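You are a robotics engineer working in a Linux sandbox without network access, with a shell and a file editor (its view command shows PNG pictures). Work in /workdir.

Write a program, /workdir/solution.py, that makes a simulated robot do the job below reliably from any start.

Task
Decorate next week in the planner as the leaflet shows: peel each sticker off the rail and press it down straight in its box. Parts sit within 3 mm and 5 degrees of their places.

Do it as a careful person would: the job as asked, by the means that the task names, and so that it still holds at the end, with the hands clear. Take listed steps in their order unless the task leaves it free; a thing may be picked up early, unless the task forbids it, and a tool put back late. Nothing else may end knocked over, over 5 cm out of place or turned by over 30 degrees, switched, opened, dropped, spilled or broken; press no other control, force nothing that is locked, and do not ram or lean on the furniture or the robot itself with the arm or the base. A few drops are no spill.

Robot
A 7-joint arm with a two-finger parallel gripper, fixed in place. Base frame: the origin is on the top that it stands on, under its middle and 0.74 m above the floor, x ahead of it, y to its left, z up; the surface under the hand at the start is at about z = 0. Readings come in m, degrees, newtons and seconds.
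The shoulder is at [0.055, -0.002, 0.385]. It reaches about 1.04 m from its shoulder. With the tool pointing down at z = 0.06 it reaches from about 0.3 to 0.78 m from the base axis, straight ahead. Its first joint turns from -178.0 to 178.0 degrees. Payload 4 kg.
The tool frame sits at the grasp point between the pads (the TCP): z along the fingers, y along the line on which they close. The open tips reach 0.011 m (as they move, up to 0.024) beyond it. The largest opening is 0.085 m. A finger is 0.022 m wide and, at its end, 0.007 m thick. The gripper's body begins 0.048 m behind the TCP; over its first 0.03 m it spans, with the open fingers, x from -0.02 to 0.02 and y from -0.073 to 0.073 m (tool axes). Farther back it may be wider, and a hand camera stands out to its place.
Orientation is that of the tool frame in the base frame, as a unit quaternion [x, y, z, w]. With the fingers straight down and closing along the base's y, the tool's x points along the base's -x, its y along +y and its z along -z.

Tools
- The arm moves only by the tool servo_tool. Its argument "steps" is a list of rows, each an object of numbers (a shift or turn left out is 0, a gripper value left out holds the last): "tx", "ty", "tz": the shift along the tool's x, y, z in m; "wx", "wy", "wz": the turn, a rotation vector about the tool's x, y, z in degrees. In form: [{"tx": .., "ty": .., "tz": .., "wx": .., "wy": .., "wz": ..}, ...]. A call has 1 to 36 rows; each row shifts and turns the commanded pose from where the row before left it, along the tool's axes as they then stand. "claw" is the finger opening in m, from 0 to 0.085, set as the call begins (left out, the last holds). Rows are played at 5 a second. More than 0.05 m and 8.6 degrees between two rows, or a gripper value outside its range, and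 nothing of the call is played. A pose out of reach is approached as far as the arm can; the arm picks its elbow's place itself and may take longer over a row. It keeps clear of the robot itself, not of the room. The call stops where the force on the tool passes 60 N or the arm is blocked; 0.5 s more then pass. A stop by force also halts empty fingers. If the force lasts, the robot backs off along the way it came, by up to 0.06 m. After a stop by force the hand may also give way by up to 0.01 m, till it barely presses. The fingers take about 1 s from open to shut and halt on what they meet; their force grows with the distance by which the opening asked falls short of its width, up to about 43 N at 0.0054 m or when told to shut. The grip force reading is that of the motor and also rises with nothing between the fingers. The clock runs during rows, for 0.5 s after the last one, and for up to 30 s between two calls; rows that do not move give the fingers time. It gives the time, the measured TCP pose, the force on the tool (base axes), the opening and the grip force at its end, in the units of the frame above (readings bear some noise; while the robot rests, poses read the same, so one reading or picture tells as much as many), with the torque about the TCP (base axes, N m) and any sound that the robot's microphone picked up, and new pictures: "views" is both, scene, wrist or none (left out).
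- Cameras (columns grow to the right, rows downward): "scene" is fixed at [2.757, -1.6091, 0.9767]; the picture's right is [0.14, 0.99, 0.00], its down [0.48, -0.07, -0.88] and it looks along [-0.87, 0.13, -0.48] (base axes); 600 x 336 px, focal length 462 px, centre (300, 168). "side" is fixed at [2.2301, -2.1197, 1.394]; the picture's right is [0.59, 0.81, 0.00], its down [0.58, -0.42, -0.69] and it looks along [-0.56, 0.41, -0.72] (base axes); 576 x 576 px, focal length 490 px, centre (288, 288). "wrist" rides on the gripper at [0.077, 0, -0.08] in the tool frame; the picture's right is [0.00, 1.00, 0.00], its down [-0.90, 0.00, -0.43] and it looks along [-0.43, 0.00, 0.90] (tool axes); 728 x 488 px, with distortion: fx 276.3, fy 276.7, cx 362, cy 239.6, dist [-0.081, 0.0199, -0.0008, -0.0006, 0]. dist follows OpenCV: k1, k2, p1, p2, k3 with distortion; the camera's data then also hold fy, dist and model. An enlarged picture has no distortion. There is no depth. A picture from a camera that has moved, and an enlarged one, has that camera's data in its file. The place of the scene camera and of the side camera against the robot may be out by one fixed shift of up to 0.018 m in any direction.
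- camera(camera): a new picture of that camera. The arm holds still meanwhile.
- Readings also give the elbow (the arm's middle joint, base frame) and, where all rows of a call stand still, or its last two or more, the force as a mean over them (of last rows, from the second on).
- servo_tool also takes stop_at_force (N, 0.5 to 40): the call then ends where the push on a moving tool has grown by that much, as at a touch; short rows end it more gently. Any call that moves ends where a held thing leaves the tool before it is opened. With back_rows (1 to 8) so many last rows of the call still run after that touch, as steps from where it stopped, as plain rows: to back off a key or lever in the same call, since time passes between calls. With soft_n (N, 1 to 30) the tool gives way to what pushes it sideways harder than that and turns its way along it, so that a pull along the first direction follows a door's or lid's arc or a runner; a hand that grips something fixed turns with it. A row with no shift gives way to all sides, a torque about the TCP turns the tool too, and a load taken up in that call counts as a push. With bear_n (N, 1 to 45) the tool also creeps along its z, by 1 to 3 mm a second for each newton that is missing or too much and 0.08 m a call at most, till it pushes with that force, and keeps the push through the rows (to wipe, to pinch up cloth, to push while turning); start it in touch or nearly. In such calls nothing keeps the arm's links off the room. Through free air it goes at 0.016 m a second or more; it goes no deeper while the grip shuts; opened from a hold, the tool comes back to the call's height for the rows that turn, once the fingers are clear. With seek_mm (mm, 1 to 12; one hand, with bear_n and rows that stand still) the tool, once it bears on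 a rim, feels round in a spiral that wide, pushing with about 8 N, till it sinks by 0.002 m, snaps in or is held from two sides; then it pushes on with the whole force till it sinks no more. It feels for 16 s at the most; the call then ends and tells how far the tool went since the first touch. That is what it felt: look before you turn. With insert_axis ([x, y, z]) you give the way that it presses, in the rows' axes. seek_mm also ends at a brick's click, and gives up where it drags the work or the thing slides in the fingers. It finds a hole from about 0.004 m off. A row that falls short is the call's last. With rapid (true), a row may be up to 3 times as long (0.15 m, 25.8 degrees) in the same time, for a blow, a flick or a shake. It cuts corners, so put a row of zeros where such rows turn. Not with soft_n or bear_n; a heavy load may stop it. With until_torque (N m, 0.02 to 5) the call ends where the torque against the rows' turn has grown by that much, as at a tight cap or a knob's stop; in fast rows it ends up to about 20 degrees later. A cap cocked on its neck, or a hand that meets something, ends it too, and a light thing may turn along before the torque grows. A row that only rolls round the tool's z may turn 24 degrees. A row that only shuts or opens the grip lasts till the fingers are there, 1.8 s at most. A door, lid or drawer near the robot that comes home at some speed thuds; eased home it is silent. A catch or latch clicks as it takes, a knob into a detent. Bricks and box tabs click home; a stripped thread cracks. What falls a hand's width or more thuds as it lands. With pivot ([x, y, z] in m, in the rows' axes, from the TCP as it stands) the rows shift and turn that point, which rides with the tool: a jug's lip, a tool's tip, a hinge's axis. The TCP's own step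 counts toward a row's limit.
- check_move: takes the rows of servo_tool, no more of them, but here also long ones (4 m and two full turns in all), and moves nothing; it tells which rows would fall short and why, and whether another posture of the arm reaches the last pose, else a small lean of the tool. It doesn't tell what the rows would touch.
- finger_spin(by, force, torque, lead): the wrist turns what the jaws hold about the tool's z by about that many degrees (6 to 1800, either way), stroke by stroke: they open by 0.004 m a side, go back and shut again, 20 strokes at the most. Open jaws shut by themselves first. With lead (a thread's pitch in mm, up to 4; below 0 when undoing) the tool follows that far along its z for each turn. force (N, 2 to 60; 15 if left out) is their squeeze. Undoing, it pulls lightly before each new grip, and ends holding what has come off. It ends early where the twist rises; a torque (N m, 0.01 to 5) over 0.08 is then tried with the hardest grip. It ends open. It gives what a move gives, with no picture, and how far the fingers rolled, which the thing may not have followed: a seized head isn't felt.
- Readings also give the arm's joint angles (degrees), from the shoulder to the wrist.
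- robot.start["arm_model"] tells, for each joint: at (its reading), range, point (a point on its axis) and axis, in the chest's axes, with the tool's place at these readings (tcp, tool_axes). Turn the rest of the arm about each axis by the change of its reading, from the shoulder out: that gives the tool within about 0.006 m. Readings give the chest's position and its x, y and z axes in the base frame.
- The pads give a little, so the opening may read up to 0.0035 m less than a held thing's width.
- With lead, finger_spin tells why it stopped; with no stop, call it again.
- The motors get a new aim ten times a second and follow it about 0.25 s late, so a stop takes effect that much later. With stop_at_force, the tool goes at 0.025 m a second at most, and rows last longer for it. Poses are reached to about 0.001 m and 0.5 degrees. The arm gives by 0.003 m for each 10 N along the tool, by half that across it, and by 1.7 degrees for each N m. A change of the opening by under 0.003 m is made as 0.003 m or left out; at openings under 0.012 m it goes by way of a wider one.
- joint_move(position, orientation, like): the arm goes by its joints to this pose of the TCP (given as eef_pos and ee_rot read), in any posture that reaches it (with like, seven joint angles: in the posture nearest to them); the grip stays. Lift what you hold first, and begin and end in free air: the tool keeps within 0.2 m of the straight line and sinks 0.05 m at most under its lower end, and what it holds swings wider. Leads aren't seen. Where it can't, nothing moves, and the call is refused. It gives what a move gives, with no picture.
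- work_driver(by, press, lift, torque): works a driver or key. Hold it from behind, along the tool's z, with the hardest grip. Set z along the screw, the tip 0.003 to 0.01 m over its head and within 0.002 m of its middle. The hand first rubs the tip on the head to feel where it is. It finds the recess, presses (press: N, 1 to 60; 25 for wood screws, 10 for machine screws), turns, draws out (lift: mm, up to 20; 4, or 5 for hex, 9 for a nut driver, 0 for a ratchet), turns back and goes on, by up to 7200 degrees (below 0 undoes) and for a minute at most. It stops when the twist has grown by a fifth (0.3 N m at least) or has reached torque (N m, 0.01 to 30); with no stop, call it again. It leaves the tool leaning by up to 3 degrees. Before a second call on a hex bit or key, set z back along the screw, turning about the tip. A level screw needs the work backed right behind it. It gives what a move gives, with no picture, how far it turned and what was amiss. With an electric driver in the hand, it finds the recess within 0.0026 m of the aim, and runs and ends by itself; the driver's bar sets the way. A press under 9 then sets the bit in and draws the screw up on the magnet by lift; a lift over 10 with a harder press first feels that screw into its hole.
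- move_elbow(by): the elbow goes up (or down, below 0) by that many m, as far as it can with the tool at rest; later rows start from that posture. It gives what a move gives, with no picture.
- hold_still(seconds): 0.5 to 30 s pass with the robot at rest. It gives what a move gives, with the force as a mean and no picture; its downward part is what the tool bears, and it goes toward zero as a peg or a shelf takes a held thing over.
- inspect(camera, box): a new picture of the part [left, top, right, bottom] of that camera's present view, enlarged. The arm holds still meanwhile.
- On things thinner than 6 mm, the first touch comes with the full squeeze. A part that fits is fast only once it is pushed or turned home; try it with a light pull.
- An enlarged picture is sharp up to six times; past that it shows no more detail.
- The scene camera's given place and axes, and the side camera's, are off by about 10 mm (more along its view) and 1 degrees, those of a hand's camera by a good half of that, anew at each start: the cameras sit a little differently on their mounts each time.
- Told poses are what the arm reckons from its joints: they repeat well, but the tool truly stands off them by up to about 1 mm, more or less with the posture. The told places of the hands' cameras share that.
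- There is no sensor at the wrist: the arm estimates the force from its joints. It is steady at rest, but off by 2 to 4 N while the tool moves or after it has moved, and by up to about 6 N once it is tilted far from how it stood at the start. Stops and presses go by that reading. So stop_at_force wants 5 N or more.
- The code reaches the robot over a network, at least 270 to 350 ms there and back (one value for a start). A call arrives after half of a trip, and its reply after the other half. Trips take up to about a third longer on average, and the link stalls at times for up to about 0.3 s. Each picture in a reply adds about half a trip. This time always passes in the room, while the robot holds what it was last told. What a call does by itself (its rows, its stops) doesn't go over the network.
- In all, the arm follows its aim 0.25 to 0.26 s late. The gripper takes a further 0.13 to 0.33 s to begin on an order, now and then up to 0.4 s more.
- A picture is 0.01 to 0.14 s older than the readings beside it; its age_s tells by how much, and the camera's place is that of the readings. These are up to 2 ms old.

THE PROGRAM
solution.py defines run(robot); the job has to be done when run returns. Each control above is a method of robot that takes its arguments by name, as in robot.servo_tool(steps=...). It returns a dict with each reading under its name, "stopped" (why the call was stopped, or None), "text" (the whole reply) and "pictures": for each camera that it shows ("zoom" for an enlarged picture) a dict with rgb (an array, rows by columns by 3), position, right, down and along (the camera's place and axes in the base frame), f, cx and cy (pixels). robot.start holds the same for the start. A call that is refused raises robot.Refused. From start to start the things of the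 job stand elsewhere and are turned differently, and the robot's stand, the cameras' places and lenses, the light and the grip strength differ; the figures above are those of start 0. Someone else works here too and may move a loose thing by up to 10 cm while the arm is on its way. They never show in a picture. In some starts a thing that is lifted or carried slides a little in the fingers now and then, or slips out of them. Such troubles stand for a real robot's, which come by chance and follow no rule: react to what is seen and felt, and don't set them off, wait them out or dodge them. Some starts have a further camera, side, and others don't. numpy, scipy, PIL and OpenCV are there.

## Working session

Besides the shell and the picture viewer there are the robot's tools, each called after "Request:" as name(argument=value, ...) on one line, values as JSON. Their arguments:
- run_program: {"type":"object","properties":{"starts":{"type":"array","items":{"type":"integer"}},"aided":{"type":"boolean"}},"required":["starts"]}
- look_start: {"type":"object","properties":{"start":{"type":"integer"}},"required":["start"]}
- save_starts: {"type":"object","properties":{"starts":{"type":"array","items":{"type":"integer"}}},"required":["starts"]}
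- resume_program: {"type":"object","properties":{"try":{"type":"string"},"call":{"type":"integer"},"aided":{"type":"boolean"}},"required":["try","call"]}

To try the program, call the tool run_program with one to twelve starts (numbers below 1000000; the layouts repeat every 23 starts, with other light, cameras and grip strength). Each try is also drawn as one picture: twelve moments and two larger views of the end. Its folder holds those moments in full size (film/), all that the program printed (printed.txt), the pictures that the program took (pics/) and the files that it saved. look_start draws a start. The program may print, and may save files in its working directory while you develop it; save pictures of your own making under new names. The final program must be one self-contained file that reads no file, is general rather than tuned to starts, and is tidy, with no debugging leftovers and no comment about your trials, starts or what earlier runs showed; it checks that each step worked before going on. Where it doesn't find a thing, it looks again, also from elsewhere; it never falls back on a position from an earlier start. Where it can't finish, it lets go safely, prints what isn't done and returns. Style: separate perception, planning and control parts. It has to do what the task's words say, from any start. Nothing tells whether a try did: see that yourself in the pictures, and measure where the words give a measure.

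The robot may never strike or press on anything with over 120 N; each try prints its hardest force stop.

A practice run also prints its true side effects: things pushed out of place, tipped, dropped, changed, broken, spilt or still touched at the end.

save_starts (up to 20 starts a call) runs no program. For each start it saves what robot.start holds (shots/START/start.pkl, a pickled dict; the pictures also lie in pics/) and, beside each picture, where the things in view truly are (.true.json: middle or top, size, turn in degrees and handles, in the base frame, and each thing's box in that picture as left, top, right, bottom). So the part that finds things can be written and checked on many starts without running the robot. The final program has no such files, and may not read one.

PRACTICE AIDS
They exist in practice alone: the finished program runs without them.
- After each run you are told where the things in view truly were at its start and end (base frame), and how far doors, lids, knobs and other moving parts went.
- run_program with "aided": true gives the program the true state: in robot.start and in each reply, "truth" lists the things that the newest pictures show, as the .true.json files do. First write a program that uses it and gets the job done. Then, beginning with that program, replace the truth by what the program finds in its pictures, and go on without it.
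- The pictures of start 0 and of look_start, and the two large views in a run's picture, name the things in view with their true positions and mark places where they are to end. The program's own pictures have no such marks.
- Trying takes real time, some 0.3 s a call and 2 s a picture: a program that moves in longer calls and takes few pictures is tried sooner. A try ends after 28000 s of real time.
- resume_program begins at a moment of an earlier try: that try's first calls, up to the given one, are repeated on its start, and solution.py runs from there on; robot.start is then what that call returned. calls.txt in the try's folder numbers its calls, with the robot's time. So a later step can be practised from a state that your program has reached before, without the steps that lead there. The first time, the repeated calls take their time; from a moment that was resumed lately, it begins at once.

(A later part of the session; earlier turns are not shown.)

```bash
cd /workdir; cat src/h_hand.py src/i_job.py
```

```text
# ======================================================================================================
# Control
# ======================================================================================================

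class Trouble(Exception):
    """A step has not worked."""


class Hand:
    """The arm with its gripper and camera, commanded by tool poses."""

    ROWS_PER_CALL = 36

    def __init__(self, robot):
        self.robot, self.reading = robot, robot.start
        self.model, self.mount = ArmModel(robot.start), Mount()
        self.aim = self.pose

    @property
    def pose(self):
        return frame(Rotation.from_quat(self.reading["ee_rot"]).as_matrix(), self.reading["eef_pos"])

    @property
    def posture(self):
        return np.array(self.reading["joint angles"], float)

    @property
    def opening(self):
        return float(self.reading["finger_gap"])

    @property
    def holds(self):
        """Whether the shut fingers have a sticker between them."""
        return 0.0002 <= self.opening < 0.003

    def _play(self, poses, **options):
        """Play one row per pose; return whether force or a blockage has stopped the arm."""
        rows = []
        for start, end in zip([self.aim] + poses, poses):
            step = inverse(start) @ end
            values = np.r_[step[:3, 3], Rotation.from_matrix(step[:3, :3]).as_rotvec(degrees=True)]
            rows.append(dict(zip(("tx", "ty", "tz", "wx", "wy", "wz"), values.tolist())))
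        self.reading = self.robot.servo_tool(steps=rows, **options)
        stop = self.reading["stopped"]
        self.aim = poses[-1] if not stop and self._is_at(poses[-1]) else self.pose
        return bool(stop) and "left the tool" not in stop

    def _is_at(self, goal):
        distance, angle = apart(self.pose, goal)
        return distance < 0.003 and angle < 2

    def move(self, goals, step=0.03, **options):
        """Go through tool poses along straight lines."""
        poses, setbacks = subdivide(self.aim, goals, step, 7), 0
        while poses:
            part = poses[:self.ROWS_PER_CALL]
            if self._play(part, **options):
                raise Trouble("something is in the hand's way")
            if self._is_at(part[-1]):
                poses = poses[len(part):]
                continue
            setbacks += 1
            if setbacks > 3:
                raise Trouble("the arm does not reach a pose")
            nearest = np.argmin([np.dot(apart(self.pose, pose), (1, 0.002)) for pose in part])
            poses = subdivide(self.aim, poses[min(nearest + 1, len(part) - 1):], step, 7)

    def rise(self, height):
        """Go straight up to a height, or as far toward it as the arm reaches."""
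        climb = height - self.pose[2, 3]
        if climb > 0:
            self._play(subdivide(self.aim, [shift(z=climb) @ self.pose], 0.02, 7))

    def travel(self, room, posture):
        """Go through free air to a posture."""
        route = room.route(self.posture, posture)
        if route is None:
            raise Trouble("there is no free way for the arm")
        for stop in route:
            goal = self.model.forward(stop)[0]
            self.reading = self.robot.joint_move(position=goal[:3, 3].tolist(), like=stop.tolist(),
                                                 orientation=Rotation.from_matrix(goal[:3, :3]).as_quat().tolist())
            self.aim = goal if self._is_at(goal) else self.pose
            if self.reading["stopped"] and "left the tool" not in self.reading["stopped"]:
                raise Trouble("something is in the arm's way")

    def grip(self, opening):
        self.reading = self.robot.servo_tool(steps=[{"tx": 0.0}] * 3, claw=opening)

    def press(self, contact, force):
        """Push straight down until the force is felt at the height of the contact pose."""
        for _ in range(3):
            felt = self._play(subdivide(self.aim, [shift(z=-0.016) @ contact], 0.002, 7), stop_at_force=force)
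            if not felt:
                break
            if self.pose[2, 3] < contact[2, 3] + 0.002:
                return
        raise Trouble("the page is not felt where it should be")

    def look(self, point=None, span=0.0):
        """A new view from the wrist camera; with a point, an enlarged one of the span around it."""
        picture = self.robot.camera(camera="wrist")["pictures"]["wrist"]
        view = View(picture, self.mount, self.pose, self.opening)
        if point is None:
            return view
        middle, half = view.pixels(np.asarray(point)), span / 2 / view.pixel_size(point)
        box = np.clip([middle - half, middle + half], 0, view.rgb.shape[1::-1]).astype(int).ravel().tolist()
        return View(self.robot.inspect(camera="wrist", box=box)["pictures"]["zoom"], self.mount, self.pose, self.opening)


DOWN = np.array([0.0, 0.0, -1.0])


def slanted(pose, heading, slant):
    """A downward direction, slanted toward a heading in the given frame."""
    return (pose @ turn("z", heading) @ turn("y", -slant))[:3, :3] @ DOWN


class Job:
    SAFE_HEIGHT = 0.42
    PRESS_FORCE, GUARD_FORCE = 10.0, 12.0
    GOOD_LAY = (0.0012, 1.5)  # distance and angle from its box at which a sticker is let go
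    GOOD_END = (0.003, 5.0)

    def __init__(self, robot):
        self.hand = Hand(robot)
        self.failures = (Trouble, robot.Refused)
        self.start_pictures = robot.start["pictures"]
        self.page = None
        self.pictured = {}  # the leaflet's faces by box
        self.on_rail, self.on_page = [], []
        self.results = {}  # by box: how far its sticker lies from it

    @property
    def filled(self):
        return [sticker.box for sticker in self.on_page]

    def room(self, without=None):
        return Room(self.hand.model, self.page, [sticker for sticker in self.on_rail if sticker is not without])

    def view_from(self, point, distance, direction, across=None, near=None, span=None):
        """Take the camera to see a point and look; None if the arm cannot."""
        room = self.room()
        posture = plan_view(room, self.hand.posture if near is None else near, point, distance, direction, across)
        if posture is None:
            return None
        self.hand.travel(room, posture)
        return self.hand.look() if span is None else self.hand.look(point, span)

    # -------------------------------------------------------------------------------------------- survey

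    def search_spots(self):
        """Frames over which to look for the planner, the likeliest first."""
        if self.page is not None:
            return [self.page @ level(x, 0, 0, yaw) for x, yaw in ((0, 0), (0.1, 45), (-0.1, 90))]
        hand, guesses = self.hand, []
        for name, picture in self.start_pictures.items():
            view = View(picture, None, hand.model.tool, hand.opening) if name == "wrist" else View(picture)
            score, guess = guess_planner(view, (0.4, 0.0), 0.7)
            guesses.append((score - 0.2 * (name == "scene"), guess))
        around = [turn("z", heading) @ level(0.5, 0, PAGE_HEIGHT, 90) for heading in (0, -45, 45, -75, 75)]
        return [guess for _, guess in sorted(guesses, key=lambda item: -item[0])] + around

    def locate_planner(self):
        """Find the planner from high above."""
        spots = self.search_spots()
        self.hand.rise(self.SAFE_HEIGHT if self.page is None else 0.2)
        for spot in spots:
            view = self.view_from(spot[:3, 3], 0.5, DOWN, spot[:3, 0])
            page = view and spot_planner(view, spot[:2, 3], self.filled)
            if page is not None:
                self.page = level(*page[:2, 3], PAGE_HEIGHT if self.page is None else self.page[2, 3], yaw_of(page))
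                return
        raise Trouble("the planner is not found")

    def calibrate_camera(self):
        """Learn how the wrist camera sits from views of the pages from several sides."""
        for _ in range(3):
            self.locate_planner()
            all_marks = []
            for i in range(5):
                across = (self.page @ turn("z", 45 * i))[:3, 0]
                view = self.view_from(self.page[:3, 3], 0.26, slanted(self.page, 144 * i, 25), across)
                marks = view and find_planner(view, self.page, self.filled)[1]
                if marks:
                    all_marks.append(marks)
            if len(all_marks) >= 4:
                values, page, misfit = calibrate(all_marks, self.page)
                if misfit < 0.002:
                    self.hand.mount.values, self.page = values, page
                    return
        raise Trouble("the views of the planner do not agree")

    def study_leaflet(self, attempt):
        """Read the leaflet; each attempt begins from another side."""
        middle = self.page @ shift(0, 0.38, LEAFLET_MIDDLE_HEIGHT - PAGE_HEIGHT)
        sides = [(0.42, 90, 50), (0.5, 70, 35), (0.5, 110, 35), (0.55, 90, 20)]
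        for distance, heading, slant in np.roll(sides, -attempt, 0):
            view = self.view_from(middle[:3, 3], distance, slanted(middle, heading, slant), middle[:3, 0])
            face = view and find_leaflet(view, self.page)
            pictured = None if face is None else read_leaflet(view, face)
            if pictured:
                self.pictured = pictured
                return
        raise Trouble("the leaflet cannot be read")

    def study_rail(self):
        """Find the stickers on the rail and their boxes; return whether the two match one to one."""
        wanted = {box: face for box, face in self.pictured.items() if box not in self.filled}
        rail, found, left = self.page @ RAIL_FROM_PLANNER, [], list(wanted)
        for x, distance in ((-0.17, 0.32), (0.17, 0.32), (0.0, 0.4), (0.26, 0.28), (-0.26, 0.28)):
            view = self.view_from(apply(rail, (x, 0, 0)), distance, DOWN, rail[:3, 0])
            for sticker in find_stickers(view, self.page) if view else []:
                if all(apart(sticker.place, other.place)[0] > 0.02 for other in found):
                    found.append(sticker)
            left = assign_boxes(found, wanted)
            if not left:
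                break
        self.on_rail = found
        return not left and all(sticker.box for sticker in found)

    def survey(self):
        self.calibrate_camera()
        for attempt in range(3):
            if attempt:
                self.find_planner_again()
            self.study_leaflet(attempt)
            if self.study_rail():
                return

    def find_planner_again(self):
        """Find the planner anew, as it may have been moved."""
        self.locate_planner()
        view = self.view_from(self.page[:3, 3], 0.3, DOWN, self.page[:3, 0])
        page = view and find_planner(view, self.page, self.filled)[0]
        if page is not None:
            self.page = level(*page[:2, 3], self.page[2, 3], yaw_of(page))

    # ------------------------------------------------------------------------------------------ one sticker

    def peel(self, sticker, tried):
        """Pinch a sticker's end and roll it off the rail; return the plan for it."""
        hand = self.hand
        plan = plan_sticker(self.room(without=sticker), hand.posture, self.page @ sticker.place,
                            self.page @ sticker.box.place, plans_for(sticker.size, holds_for(sticker.size, tried)))
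        if plan is None:
            raise Trouble("the arm has no way to carry it")
        hold, tilt = plan.hold, plan.pick_tilt
        view = self.view_from((self.page @ sticker.place)[:3, 3], 0.2, DOWN, near=plan.posture, span=0.11)
        source, look = find_on_rail(view, self.page, sticker) if view else (None, None)
        if source is None:
            raise Trouble("it is not where it was on the rail")
        sticker.look = look
        before = hold.before(source, tilt)
        hand.travel(self.room(), plan.posture)
        try:
            hand.move([shift(z=0.05) @ before, before], 0.01, stop_at_force=self.GUARD_FORCE, claw=hold.OPENING)
            if not is_on_rail(hand.look(), source, sticker):
                raise Trouble("it has moved")
            tried.append(hold)
            hand.move([hold.pose(source, tilt)], 0.005, stop_at_force=self.GUARD_FORCE)
        except self.failures:
            hand.move([shift(z=max(hand.pose[2, 3] - before[2, 3], 0)) @ before, shift(z=0.05) @ before], 0.01)
            raise
        hand.grip(0.0)
        hand.move(hold.rolling(source, tilt, 0.0)[::-1] + [hold.hanging(source, tilt, 0.025)], 0.006)
        if not hand.holds:
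            raise Trouble("the fingers are empty")
        self.on_rail.remove(sticker)
        return plan

    def lay(self, sticker, plan):
        """Roll the held sticker into its box, and lift and lay it anew until it lies well; return its aimed place."""
        hand, hold, box = self.hand, plan.hold, sticker.box
        hand.move([hold.hanging(self.page @ box.place, plan.lay_tilt, 0.08)], 0.045)
        page, _ = fit_page(hand.look(), self.page, self.filled)
        if page is None:
            raise Trouble("the planner is not where it was")
        place = flattened(page @ box.place, self.page[2, 3])
        for tries_left in range(3, -1, -1):
            path = plan.laying(place)
            hand.move(path[:1])
            hand.move(path[1:], 0.006)
            error = offset_in_box(hand.look(), self.page, self.filled, sticker, hold.lying)
            if error is not None and (within(error, self.GOOD_LAY) or not tries_left):
                return place
            hand.move(path[::-1], 0.006)
            if error is None:
                raise Trouble("it is not seen in its box")
            place = place @ inverse(error)

    def release(self, sticker, plan, place):
        """Make the sticker fast at its first bend and draw the fingers off its end."""
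        hand, hold = self.hand, plan.hold
        hand.press(hold.pose(place, plan.end_tilt), self.PRESS_FORCE)
        hand.grip(hold.PARTING)
        away, above = plan.leaving(place)
        hand.move([away], 0.002)
        hand.move([above])

    def put_in_box(self, sticker, plan):
        """Lay the held sticker and let it go, starting over while it is still in the fingers."""
        hand = self.hand
        for attempt in range(4):
            try:
                if attempt:
                    plan = self.return_to_box(sticker, plan.hold)
                self.release(sticker, plan, self.lay(sticker, plan))
            except self.failures as trouble:
                print(f"{sticker.box.name}: {trouble}")
                hand.rise(0.16)
            hand.grip(0.0)
            if not hand.holds:
                return
        raise Trouble(f"the sticker for {sticker.box.name} stays in the fingers")

    def return_to_box(self, sticker, hold):
        """Find the planner anew and bring the held sticker over its box; return the plan for laying it."""
        self.find_planner_again()
        room = self.room()
        plan = plan_sticker(room, self.hand.posture, None, self.page @ sticker.box.place, plans_for(sticker.size, [(0.0, hold)]))
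        if plan is None:
            raise Trouble("the arm has no way to lay it")
        self.hand.travel(room, plan.posture)
        return plan

    def press_down(self, sticker, hold):
        """Press each piece of the lying sticker with the shut fingers, and see where it ends."""
        hand, room, place = self.hand, self.room(), self.page @ sticker.box.place
        posture = plan_dabs(room, hand.posture, hold, place)
        if posture is None:
            raise Trouble("the arm cannot press it")
        hand.travel(room, posture)
        lookout = hand.aim
        error = offset_in_box(hand.look(), self.page, self.filled, sticker)
        if error is None:
            raise Trouble("it is not seen in its box")
        dabs = [dab_pose(lookout[:3, :3], point) for point in apply(place @ error, hold.dab_points())]
        way = [shift(z=0.02) @ dabs[0]]
        for dab in dabs:
            hand.move(way + [shift(z=0.005) @ dab])
            hand.press(dab, self.PRESS_FORCE)
            way = [shift(z=0.005) @ dab]
        hand.move([shift(z=0.02) @ dabs[-1], lookout])
        self.results[sticker.box] = offset_in_box(hand.look(), self.page, self.filled, sticker)

    # ------------------------------------------------------------------------------------------- all stickers

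    def decorate(self):
        """Do the tall stickers first, as they are in the way of the fingers that take the wide ones."""
        failed, tried = dict.fromkeys(self.pictured, 0), {box: [] for box in self.pictured}
        while waiting := [sticker for sticker in self.on_rail if sticker.box and failed[sticker.box] < 4]:
            sticker = min(waiting, key=lambda sticker: failed[sticker.box] + 1.5 * (sticker.size == WIDE))
            try:
                plan = self.peel(sticker, tried[sticker.box])
            except self.failures as trouble:
                print(f"{sticker.box.name}: {trouble}")
                failed[sticker.box] += 1
                self.find_planner_again()
                self.study_rail()
                continue
            self.put_in_box(sticker, plan)
            self.on_page.append(sticker)
            for attempt in range(3):
                try:
                    self.press_down(sticker, plan.hold)
                    break
                except self.failures as trouble:
                    print(f"{sticker.box.name}: {trouble}")
                    self.find_planner_again()

    def report(self):
        undone = [box.name for box in self.pictured if self.results.get(box) is None or not within(self.results[box], self.GOOD_END)]
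        if not self.pictured:
            print("Not done: no sticker is placed.")
        else:
            print("Not done: " + ", ".join(undone) if undone else f"Done: all {len(self.pictured)} stickers are in their boxes.")


def run(robot):
    job = Job(robot)
    try:
        job.survey()
        job.decorate()
    except job.failures as trouble:
        print("Stopped:", trouble)
    job.hand.rise(0.25)
    job.report()
```

```bash
cd /workdir; cat dev/harness.py dev/resume_base.py dev/tail.py dev/bx.sh dev/pl.sh dev/lg.sh dev/e2.py; cat src/build.sh; nproc; free -g
```

```text
# ---- dev harness
import pickle, time as _time, traceback
np.set_printoptions(precision=2, suppress=True, linewidth=170)
_LOG = open("log.txt", "w"); _CALLS = open("mycalls.txt", "w"); _S = dict(n=0, truth={}, pics=0, job=None, t=0, name='', t0=_time.time(), fresh=set())
def log(*a): print('[%d %.0fs]' % (_S['n'], _S['t']), *a, file=_LOG, flush=True)
def fmt(T): return 'None' if T is None else '(%.1f %.1f %.1f | %.1f)' % (*(T[:3, 3] * 1000), yaw_of(T))
class _Proxy:
    def __init__(s, r):
        s.r = r; s.start = r.start; s.Refused = r.Refused; s.note(r.start)
    def note(s, rep):
        _S['t'] = rep.get('time', _S['t'])
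        if rep.get('truth'):
            _S['fresh'] = {t['name'] for t in rep['truth']}
            for t in rep['truth']: _S['truth'][t['name']] = t
    def __getattr__(s, k):
        f = getattr(s.r, k)
        def g(**kw):
            _S['n'] += 1; t0, c0 = _time.time(), _time.process_time()
            try: rep = f(**kw)
            except s.Refused as e:
                log('REFUSED', k, str(e)[:200]); raise
            s.note(rep); print(_S['n'], k, len(kw.get('steps', [])), 'sim %.1f' % _S['t'], 'at %.1f took %.1f cpu %.1f' % (t0 - _S['t0'], _time.time() - t0, c0), rep.get('eef_pos'), rep.get('wrist_force'), rep.get('finger_gap'), (rep.get('stopped') or '')[:50], file=_CALLS, flush=True)
            st = rep.get('stopped')
            if st and 'as much as was asked' not in st: log('STOP', k, st[:90], rep.get('wrist_force'))
            if 'sound' in rep.get('text', '') or 'thud' in rep.get('text', ''): log('SOUND', rep['text'][-200:].replace('\n', ' '))
            return rep
        return g
def true_page():
    t = _S['truth'].get('open weekly planner')
    if t: return level(*t['centre'][:2], 0.02, t['yaw'])
_NAMES = {'SAT row 3': 'blue', 'MON row 2': 'yellow', 'WED row 3': 'green', 'THU row 2': 'black', 'NOTES row 1': 'teal', 'SUN row 2': 'red', 'FRI row 1': 'pink', 'TUE row 1': 'brown', 'SAT-SUN strip': 'purple', 'MON-TUE strip': 'orange'}
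def true_of(sticker):
    for n, t in _S['truth'].items():
        if sticker.box and n.startswith(_NAMES.get(sticker.box.name, '?')) and n in _S['fresh']: return t
def true_err(sticker):
    t, P = true_of(sticker), true_page()
    if t is None or P is None: return ''
    return 'TRUE ' + fmt(inverse(P @ sticker.box.place) @ level(*t['centre'], t['yaw'])) + ' tilt %g z %s' % (t['tilt'], np.round(np.array(t['foot_top_z']) * 1000))
def wrap(owner, name, after=None, before=None):
    f = owner[name] if isinstance(owner, dict) else getattr(owner, name)
    def g(*a, **k):
        if before: before(*a, **k)
        r = f(*a, **k)
        if after: after(r, *a, **k)
        return r
    if isinstance(owner, dict): owner[name] = g
    else: setattr(owner, name, g)
G = globals()
_view_init = View.__init__
def _vi(s, picture, mount=None, tool=None, opening=0.0):
    _view_init(s, picture, mount, tool, opening); s.picture, s.opening, s.n = picture, opening, _S['n']
View.__init__ = _vi
def keep(view, tag, **extra):
    pic = dict(view.picture); pic['rgb'] = cv2.imencode('.png', pic['rgb'])[1]
    pickle.dump(dict(pic=pic, tool=view.tool, opening=view.opening, mount=view.mount.values, truth=[_S['truth'][n] for n in _S['fresh']], **extra), open('%03d_%s.pkl' % (view.n, tag), 'wb'))
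def sd(s): return dict(size=s.size, place=s.place, look=s.look.astype(np.float16), box=s.box and s.box.name)
wrap(G, 'guess_planner', lambda r, *a: log('guess %.2f' % r[0], fmt(r[1])))
wrap(G, 'spot_planner', lambda r, v, *a: (log('spot', fmt(r), 'true', fmt(true_page())), keep(v, 'spot')))
wrap(G, 'find_planner', lambda r, v, g, *a: (log(' planner', fmt(r[0]), r[1] and len(r[1].rays)), r[0] is None and keep(v, 'noplanner', guess=g)))
wrap(G, 'calibrate', lambda r, *a: log('calib', r[0] * 1000, fmt(r[1]), 'misfit %.1f' % (r[2] * 1000)))
wrap(G, 'find_leaflet', lambda r, v, p: (log('leaflet', fmt(None if r is None else inverse(p) @ r)), keep(v, 'leaflet', page=p)))
wrap(G, 'read_leaflet', lambda r, *a: log('read', r and len(r)))
wrap(G, 'find_stickers', lambda r, v, p: (log('rail', ' '.join('%.1f/%.1f/%.1f' % (s.place[0, 3] * 1000, s.place[1, 3] * 1000, yaw_of(s.place)) for s in r)), keep(v, 'rail', page=p)))
wrap(G, 'assign_boxes', lambda r, s, p: log('assign', [_NAMES.get(k.box and k.box.name) for k in s], 'left', [b.name for b in r][:3]))
wrap(G, 'plan_sticker', lambda p, *a: log('plan', p and '%d/%d side %d tilts %d/%d/%d' % (yaw_of(p.hold.strip), p.hold.skew, np.sign(p.hold.grip[0, 0]), p.pick_tilt, p.lay_tilt, p.end_tilt), p and np.round(p.posture)))
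wrap(G, 'find_on_rail', lambda r, v, p, s: (log('on rail', fmt(None if r[0] is None else inverse(p) @ r[0])), keep(v, 'onrail', page=p, sticker=sd(s))))
wrap(Pattern, 'find', lambda r, *a: _S.update(face='%.2f' % r[0]))
wrap(G, 'fit_page', lambda r, v, p, *a: _S.update(fit='None' if r[0] is None else fmt(inverse(p) @ r[0]) + ' n%d' % len(r[1].rays)))
wrap(G, 'is_on_rail', lambda r, v, p, s: (log('still', r, _S['face']), keep(v, 'still', place=p, sticker=sd(s))))
wrap(G, 'offset_in_box', lambda r, v, p, f, s, flat=None: (log('laid ' if flat else 'lies ', _S['face'], fmt(r), true_err(s), 'page', _S['fit']), keep(v, 'laid' if flat else 'lies', page=p, filled=[b.name for b in f], sticker=sd(s), hold=flat and (yaw_of(flat.__self__.strip), flat.__self__.skew))))
wrap(Job, 'lay', lambda r, j, *a: log('tcp err', (j.page[:3, :3].T @ (j.hand.pose - j.hand.aim)[:3, 3]) * 1000))
wrap(Job, 'peel', lambda r, j, *a: log('peeled gap', j.hand.opening), lambda j, s, *a: log('=====', _NAMES.get(s.box.name), 'real %.0f' % (_time.time() - _S['t0'])))
wrap(Hand, 'press', lambda r, h, c, f: _S.setdefault('pr', []).append('%.1f/%.0f' % ((h.pose[2, 3] - c[2, 3]) * 1000, h.reading['wrist_force'][2])))
wrap(Job, 'press_down', lambda *a: log('presses', ' '.join(_S.pop('pr', []))))
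wrap(Trouble, '__init__', before=lambda s, m: log('TROUBLE', m))
wrap(Job, '__init__', lambda r, j, *a: _S.update(job=j))
_run = run
def run(robot):
    try: _run(_Proxy(robot))
    except Exception:
        log(traceback.format_exc()); print(traceback.format_exc()[-400:])
    log('end real %.0f' % (_time.time() - _S['t0']))

# ---- resumed experiment support
def restore(robot, path, start_no):
    d = pickle.load(open(path, 'rb'))
    st0 = pickle.load(open('/workdir/shots/%d/start.pkl' % (start_no % 23), 'rb'))
    robot = _Proxy(robot)
    if 'arm_model' not in robot.start: robot.start = {**st0, **robot.start}; own = ArmModel(st0)
    else: own = None
    job = Job(robot)
    if own: job.hand.model = own
    job.hand.mount.values = d['mount']; job.page = d['page']
    BX = {b.name: b for b in BOXES}
    s = d['sticker']; s = Sticker(s['size'], s['place'], s['look'].astype(np.float32), BX[s['box']])
    for t in d['truth']: _S['truth'].setdefault(t['name'], t)
    return job, s, d
def snap(job, s, tag, part=None, zoom=True):
    h = job.hand
    v = h.look((job.page @ s.box.place)[:3, 3], 0.09) if zoom and False else h.look()
    log(tag, true_err(s), 'tcp', (inverse(job.page @ s.box.place) @ h.pose)[:3, 3] * 1000, h.reading['wrist_force'], h.opening)
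    c = np.round(v.pixels(apply(h.pose, (0, 0, 0.024)))).astype(int)
    im = v.rgb[max(c[1] - 90, 0):c[1] + 90, c[0] - 120:c[0] + 120, ::-1].astype(np.uint8)
    cv2.imwrite('s%02d_%s.png' % (_S['n'], tag), cv2.resize(im, None, fx=2, fy=2, interpolation=cv2.INTER_CUBIC))
import os
def my_index(tag):
    os.makedirs('/workdir/tmp', exist_ok=True)
    for k in range(99):
        try: os.mkdir('/workdir/tmp/%s_%d' % (tag, k)); return k
        except FileExistsError: pass
def quick_survey(job):
    """truth-based start for mechanics experiments"""
    h = job.hand; P = true_page()
    if P is None:
        t = _S['truth']['sticker board']; P = level(*t['centre'][:2], 0.02, t['yaw']) @ shift(0, -0.042)
    h.rise(0.42); job.page = P
    marks = []
    for i in range(3):
        v = job.view_from(P[:3, 3], 0.26, slanted(P, 120 * i, 25), (P @ turn('z', 80 * i))[:3, 0]); marks.append(find_planner(v, P, [])[1])
    h.mount.values, job.page, _ = calibrate([m for m in marks if m], P)
    BX = {b.name: b for b in BOXES}
    SX = dict(blue=-0.316, yellow=-0.255, purple=-0.1738, green=-0.0926, black=-0.0316, teal=0.0294, red=0.0904, orange=0.1716, pink=0.2528, brown=0.3138)
    S = {n: Sticker(BX[b].size, shift(SX[n], 0.164 if BX[b].size == TALL else 0.1625, 0.059), np.zeros((3, 3, 3)), BX[b]) for b, n in _NAMES.items()}
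    job.on_rail = list(S.values())
    G['colour_gap'] = lambda a, b: 0.0
    return S
def probe(job, s, tag, ref, part=None):
    h = job.hand; v = h.look()
    pg = find_planner(v, job.track, job.filled + [s.box], 0.006, [-1, 0, 1])[0]
    if pg is None: pg = fit_page(v, job.track, job.filled + [s.box])[0]
    if pg is not None: job.track = flattened(pg, job.page[2, 3])
    B = job.page @ s.box.place
    t = true_of(s)
    tr = '' if t is None else 'st %s t%g z%d-%d' % (fmt(inverse(B) @ level(*t['centre'], t['yaw'])), t['tilt'], t['foot_top_z'][0] * 1000 - 19.5, t['foot_top_z'][1] * 1000 - 19.5)
    e = None if pg is None else inverse(B) @ pg @ s.box.place
    log(tag, 'box', 'None' if e is None else '%.1f %.1f %.1f' % (e[0, 3] * 1000, e[1, 3] * 1000, yaw_of(e)), 'tcp-ref', np.round(B[:3, :3].T @ (h.pose - ref)[:3, 3] * 1000, 1), tr, h.opening)
    c = np.round(v.pixels(apply(h.pose, (0, 0, 0.024)))).astype(int)
    im = v.rgb[max(c[1] - 90, 0):c[1] + 90, c[0] - 120:c[0] + 120, ::-1].astype(np.uint8)
    cv2.imwrite('s%03d_%s.png' % (_S['n'], tag), cv2.resize(im, None, fx=2, fy=2, interpolation=cv2.INTER_CUBIC))

_run2 = run
def run(robot):
    try: _run2(robot)
    except Exception: log(traceback.format_exc()[-700:]); print('EXC')
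    log('end real %.0f' % (_time.time() - _S['t0']))
#!/bin/bash
cd /workdir; cat src/[a-y]_*.py dev/harness.py dev/resume_base.py "$@" dev/tail.py > solution.py; python3 -m py_compile solution.py
#!/bin/bash
cd /workdir; for d in $(ls -d runs/* | tail -$1); do echo $d; grep -v " planner \|=====\|on rail\|still\|peeled\|calib" $d/log.txt | sed 's/^\[[0-9]* [0-9]*s\] //; s/-0\.0\b/0/g; s/\b0\.0\b/0/g; s/\.0\b//g; s/  */ /g; s/ 0.000[45]$//; s/tcp-ref //; s/ st / /; s/\. / /g; s/\.\]/]/; s/\[ /[/'; done
#!/bin/bash
sed -n '/=====/,$p' $1/log.txt | grep -v "still True\|peeled gap\|guess\| planner (\|presses\|tcp err\|\] rail \|assign" | sed 's/tilt /t/; s/ tcp \[.*//; s/^\[\([0-9]*\) [0-9]*s\]/\1/; s/-0\.0\b/0/g; s/\b0\.0\b/0/g; s/\.0\b//g; s/\. / /g; s/\.\]/]/g; s/ tilts / /; s/VARIANT //' | awk '/lies/{if(p~/lies/){p=$0;next}} {p=$0;print}' | cut -c1-140
def run(robot):
    robot = _Proxy(robot); job = Job(robot); h = job.hand; k = my_index('e2'); log('EXP', k)
    S = quick_survey(job); s = S['black']; job.track = job.page
    plan = job.peel(s, []); hold = plan.hold; B = job.page @ s.box.place
    def mv(x, y, z=0): return shift(*(B[:3, :3] @ (x / 1000, y / 1000, z / 1000)))
    h.move([hold.hanging(B, 65, 0.08)], 0.045)
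    path = plan.laying(B); h.move(path[:2]); probe(job, s, 'touch', path[1])
    ramp = [(1, 0), (0, -0.8), (0, 0.8), (0, 0)][k % 4]
    for i, p in enumerate(path[2:]):
        D = mv(ramp[0] * (i + 1), ramp[1] * (i + 1))
        h.move([D @ p], 0.003); probe(job, s, 'p%d' % i, p)
    P = path[-1]
    if k % 4 < 3:
        h.press(h.aim, 10); probe(job, s, 'press', P); Q = h.aim
        h.move([mv(0, 0, 1) @ Q]); probe(job, s, 'up1', P)
        for x, y in ((2, 0), (4, 0), (4, -2), (4, -4), (4, -2), (4, 0)):
            h.move([mv(x, y, 1) @ Q]); probe(job, s, 'drag%d_%d' % (x, y), P)
    else:
        for x, y in ((0, -2), (0, -4), (0, -8), (0, -4), (0, 0), (0, 4), (0, 0)):
            h.move([mv(x, y, 0) @ P]); probe(job, s, 'drag%d_%d' % (x, y), P)
    for w in (0.005, 0.007, 0.009, 0.013):
        h.grip(w); probe(job, s, 'open%d' % (w * 1000), P)
#!/bin/bash
# build.sh [dev] [extra.py]
cd /workdir; cat src/[a-y]_*.py > solution.py
if [ "$1" = dev ]; then cat dev/harness.py >> solution.py; [ -n "$2" ] && cat $2 >> solution.py; fi
python3 -m py_compile solution.py && wc -l solution.py
2
               total        used        free      shared  buff/cache   available
Mem:               3           0           3           0           0           3
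Swap:              0           0           0
```

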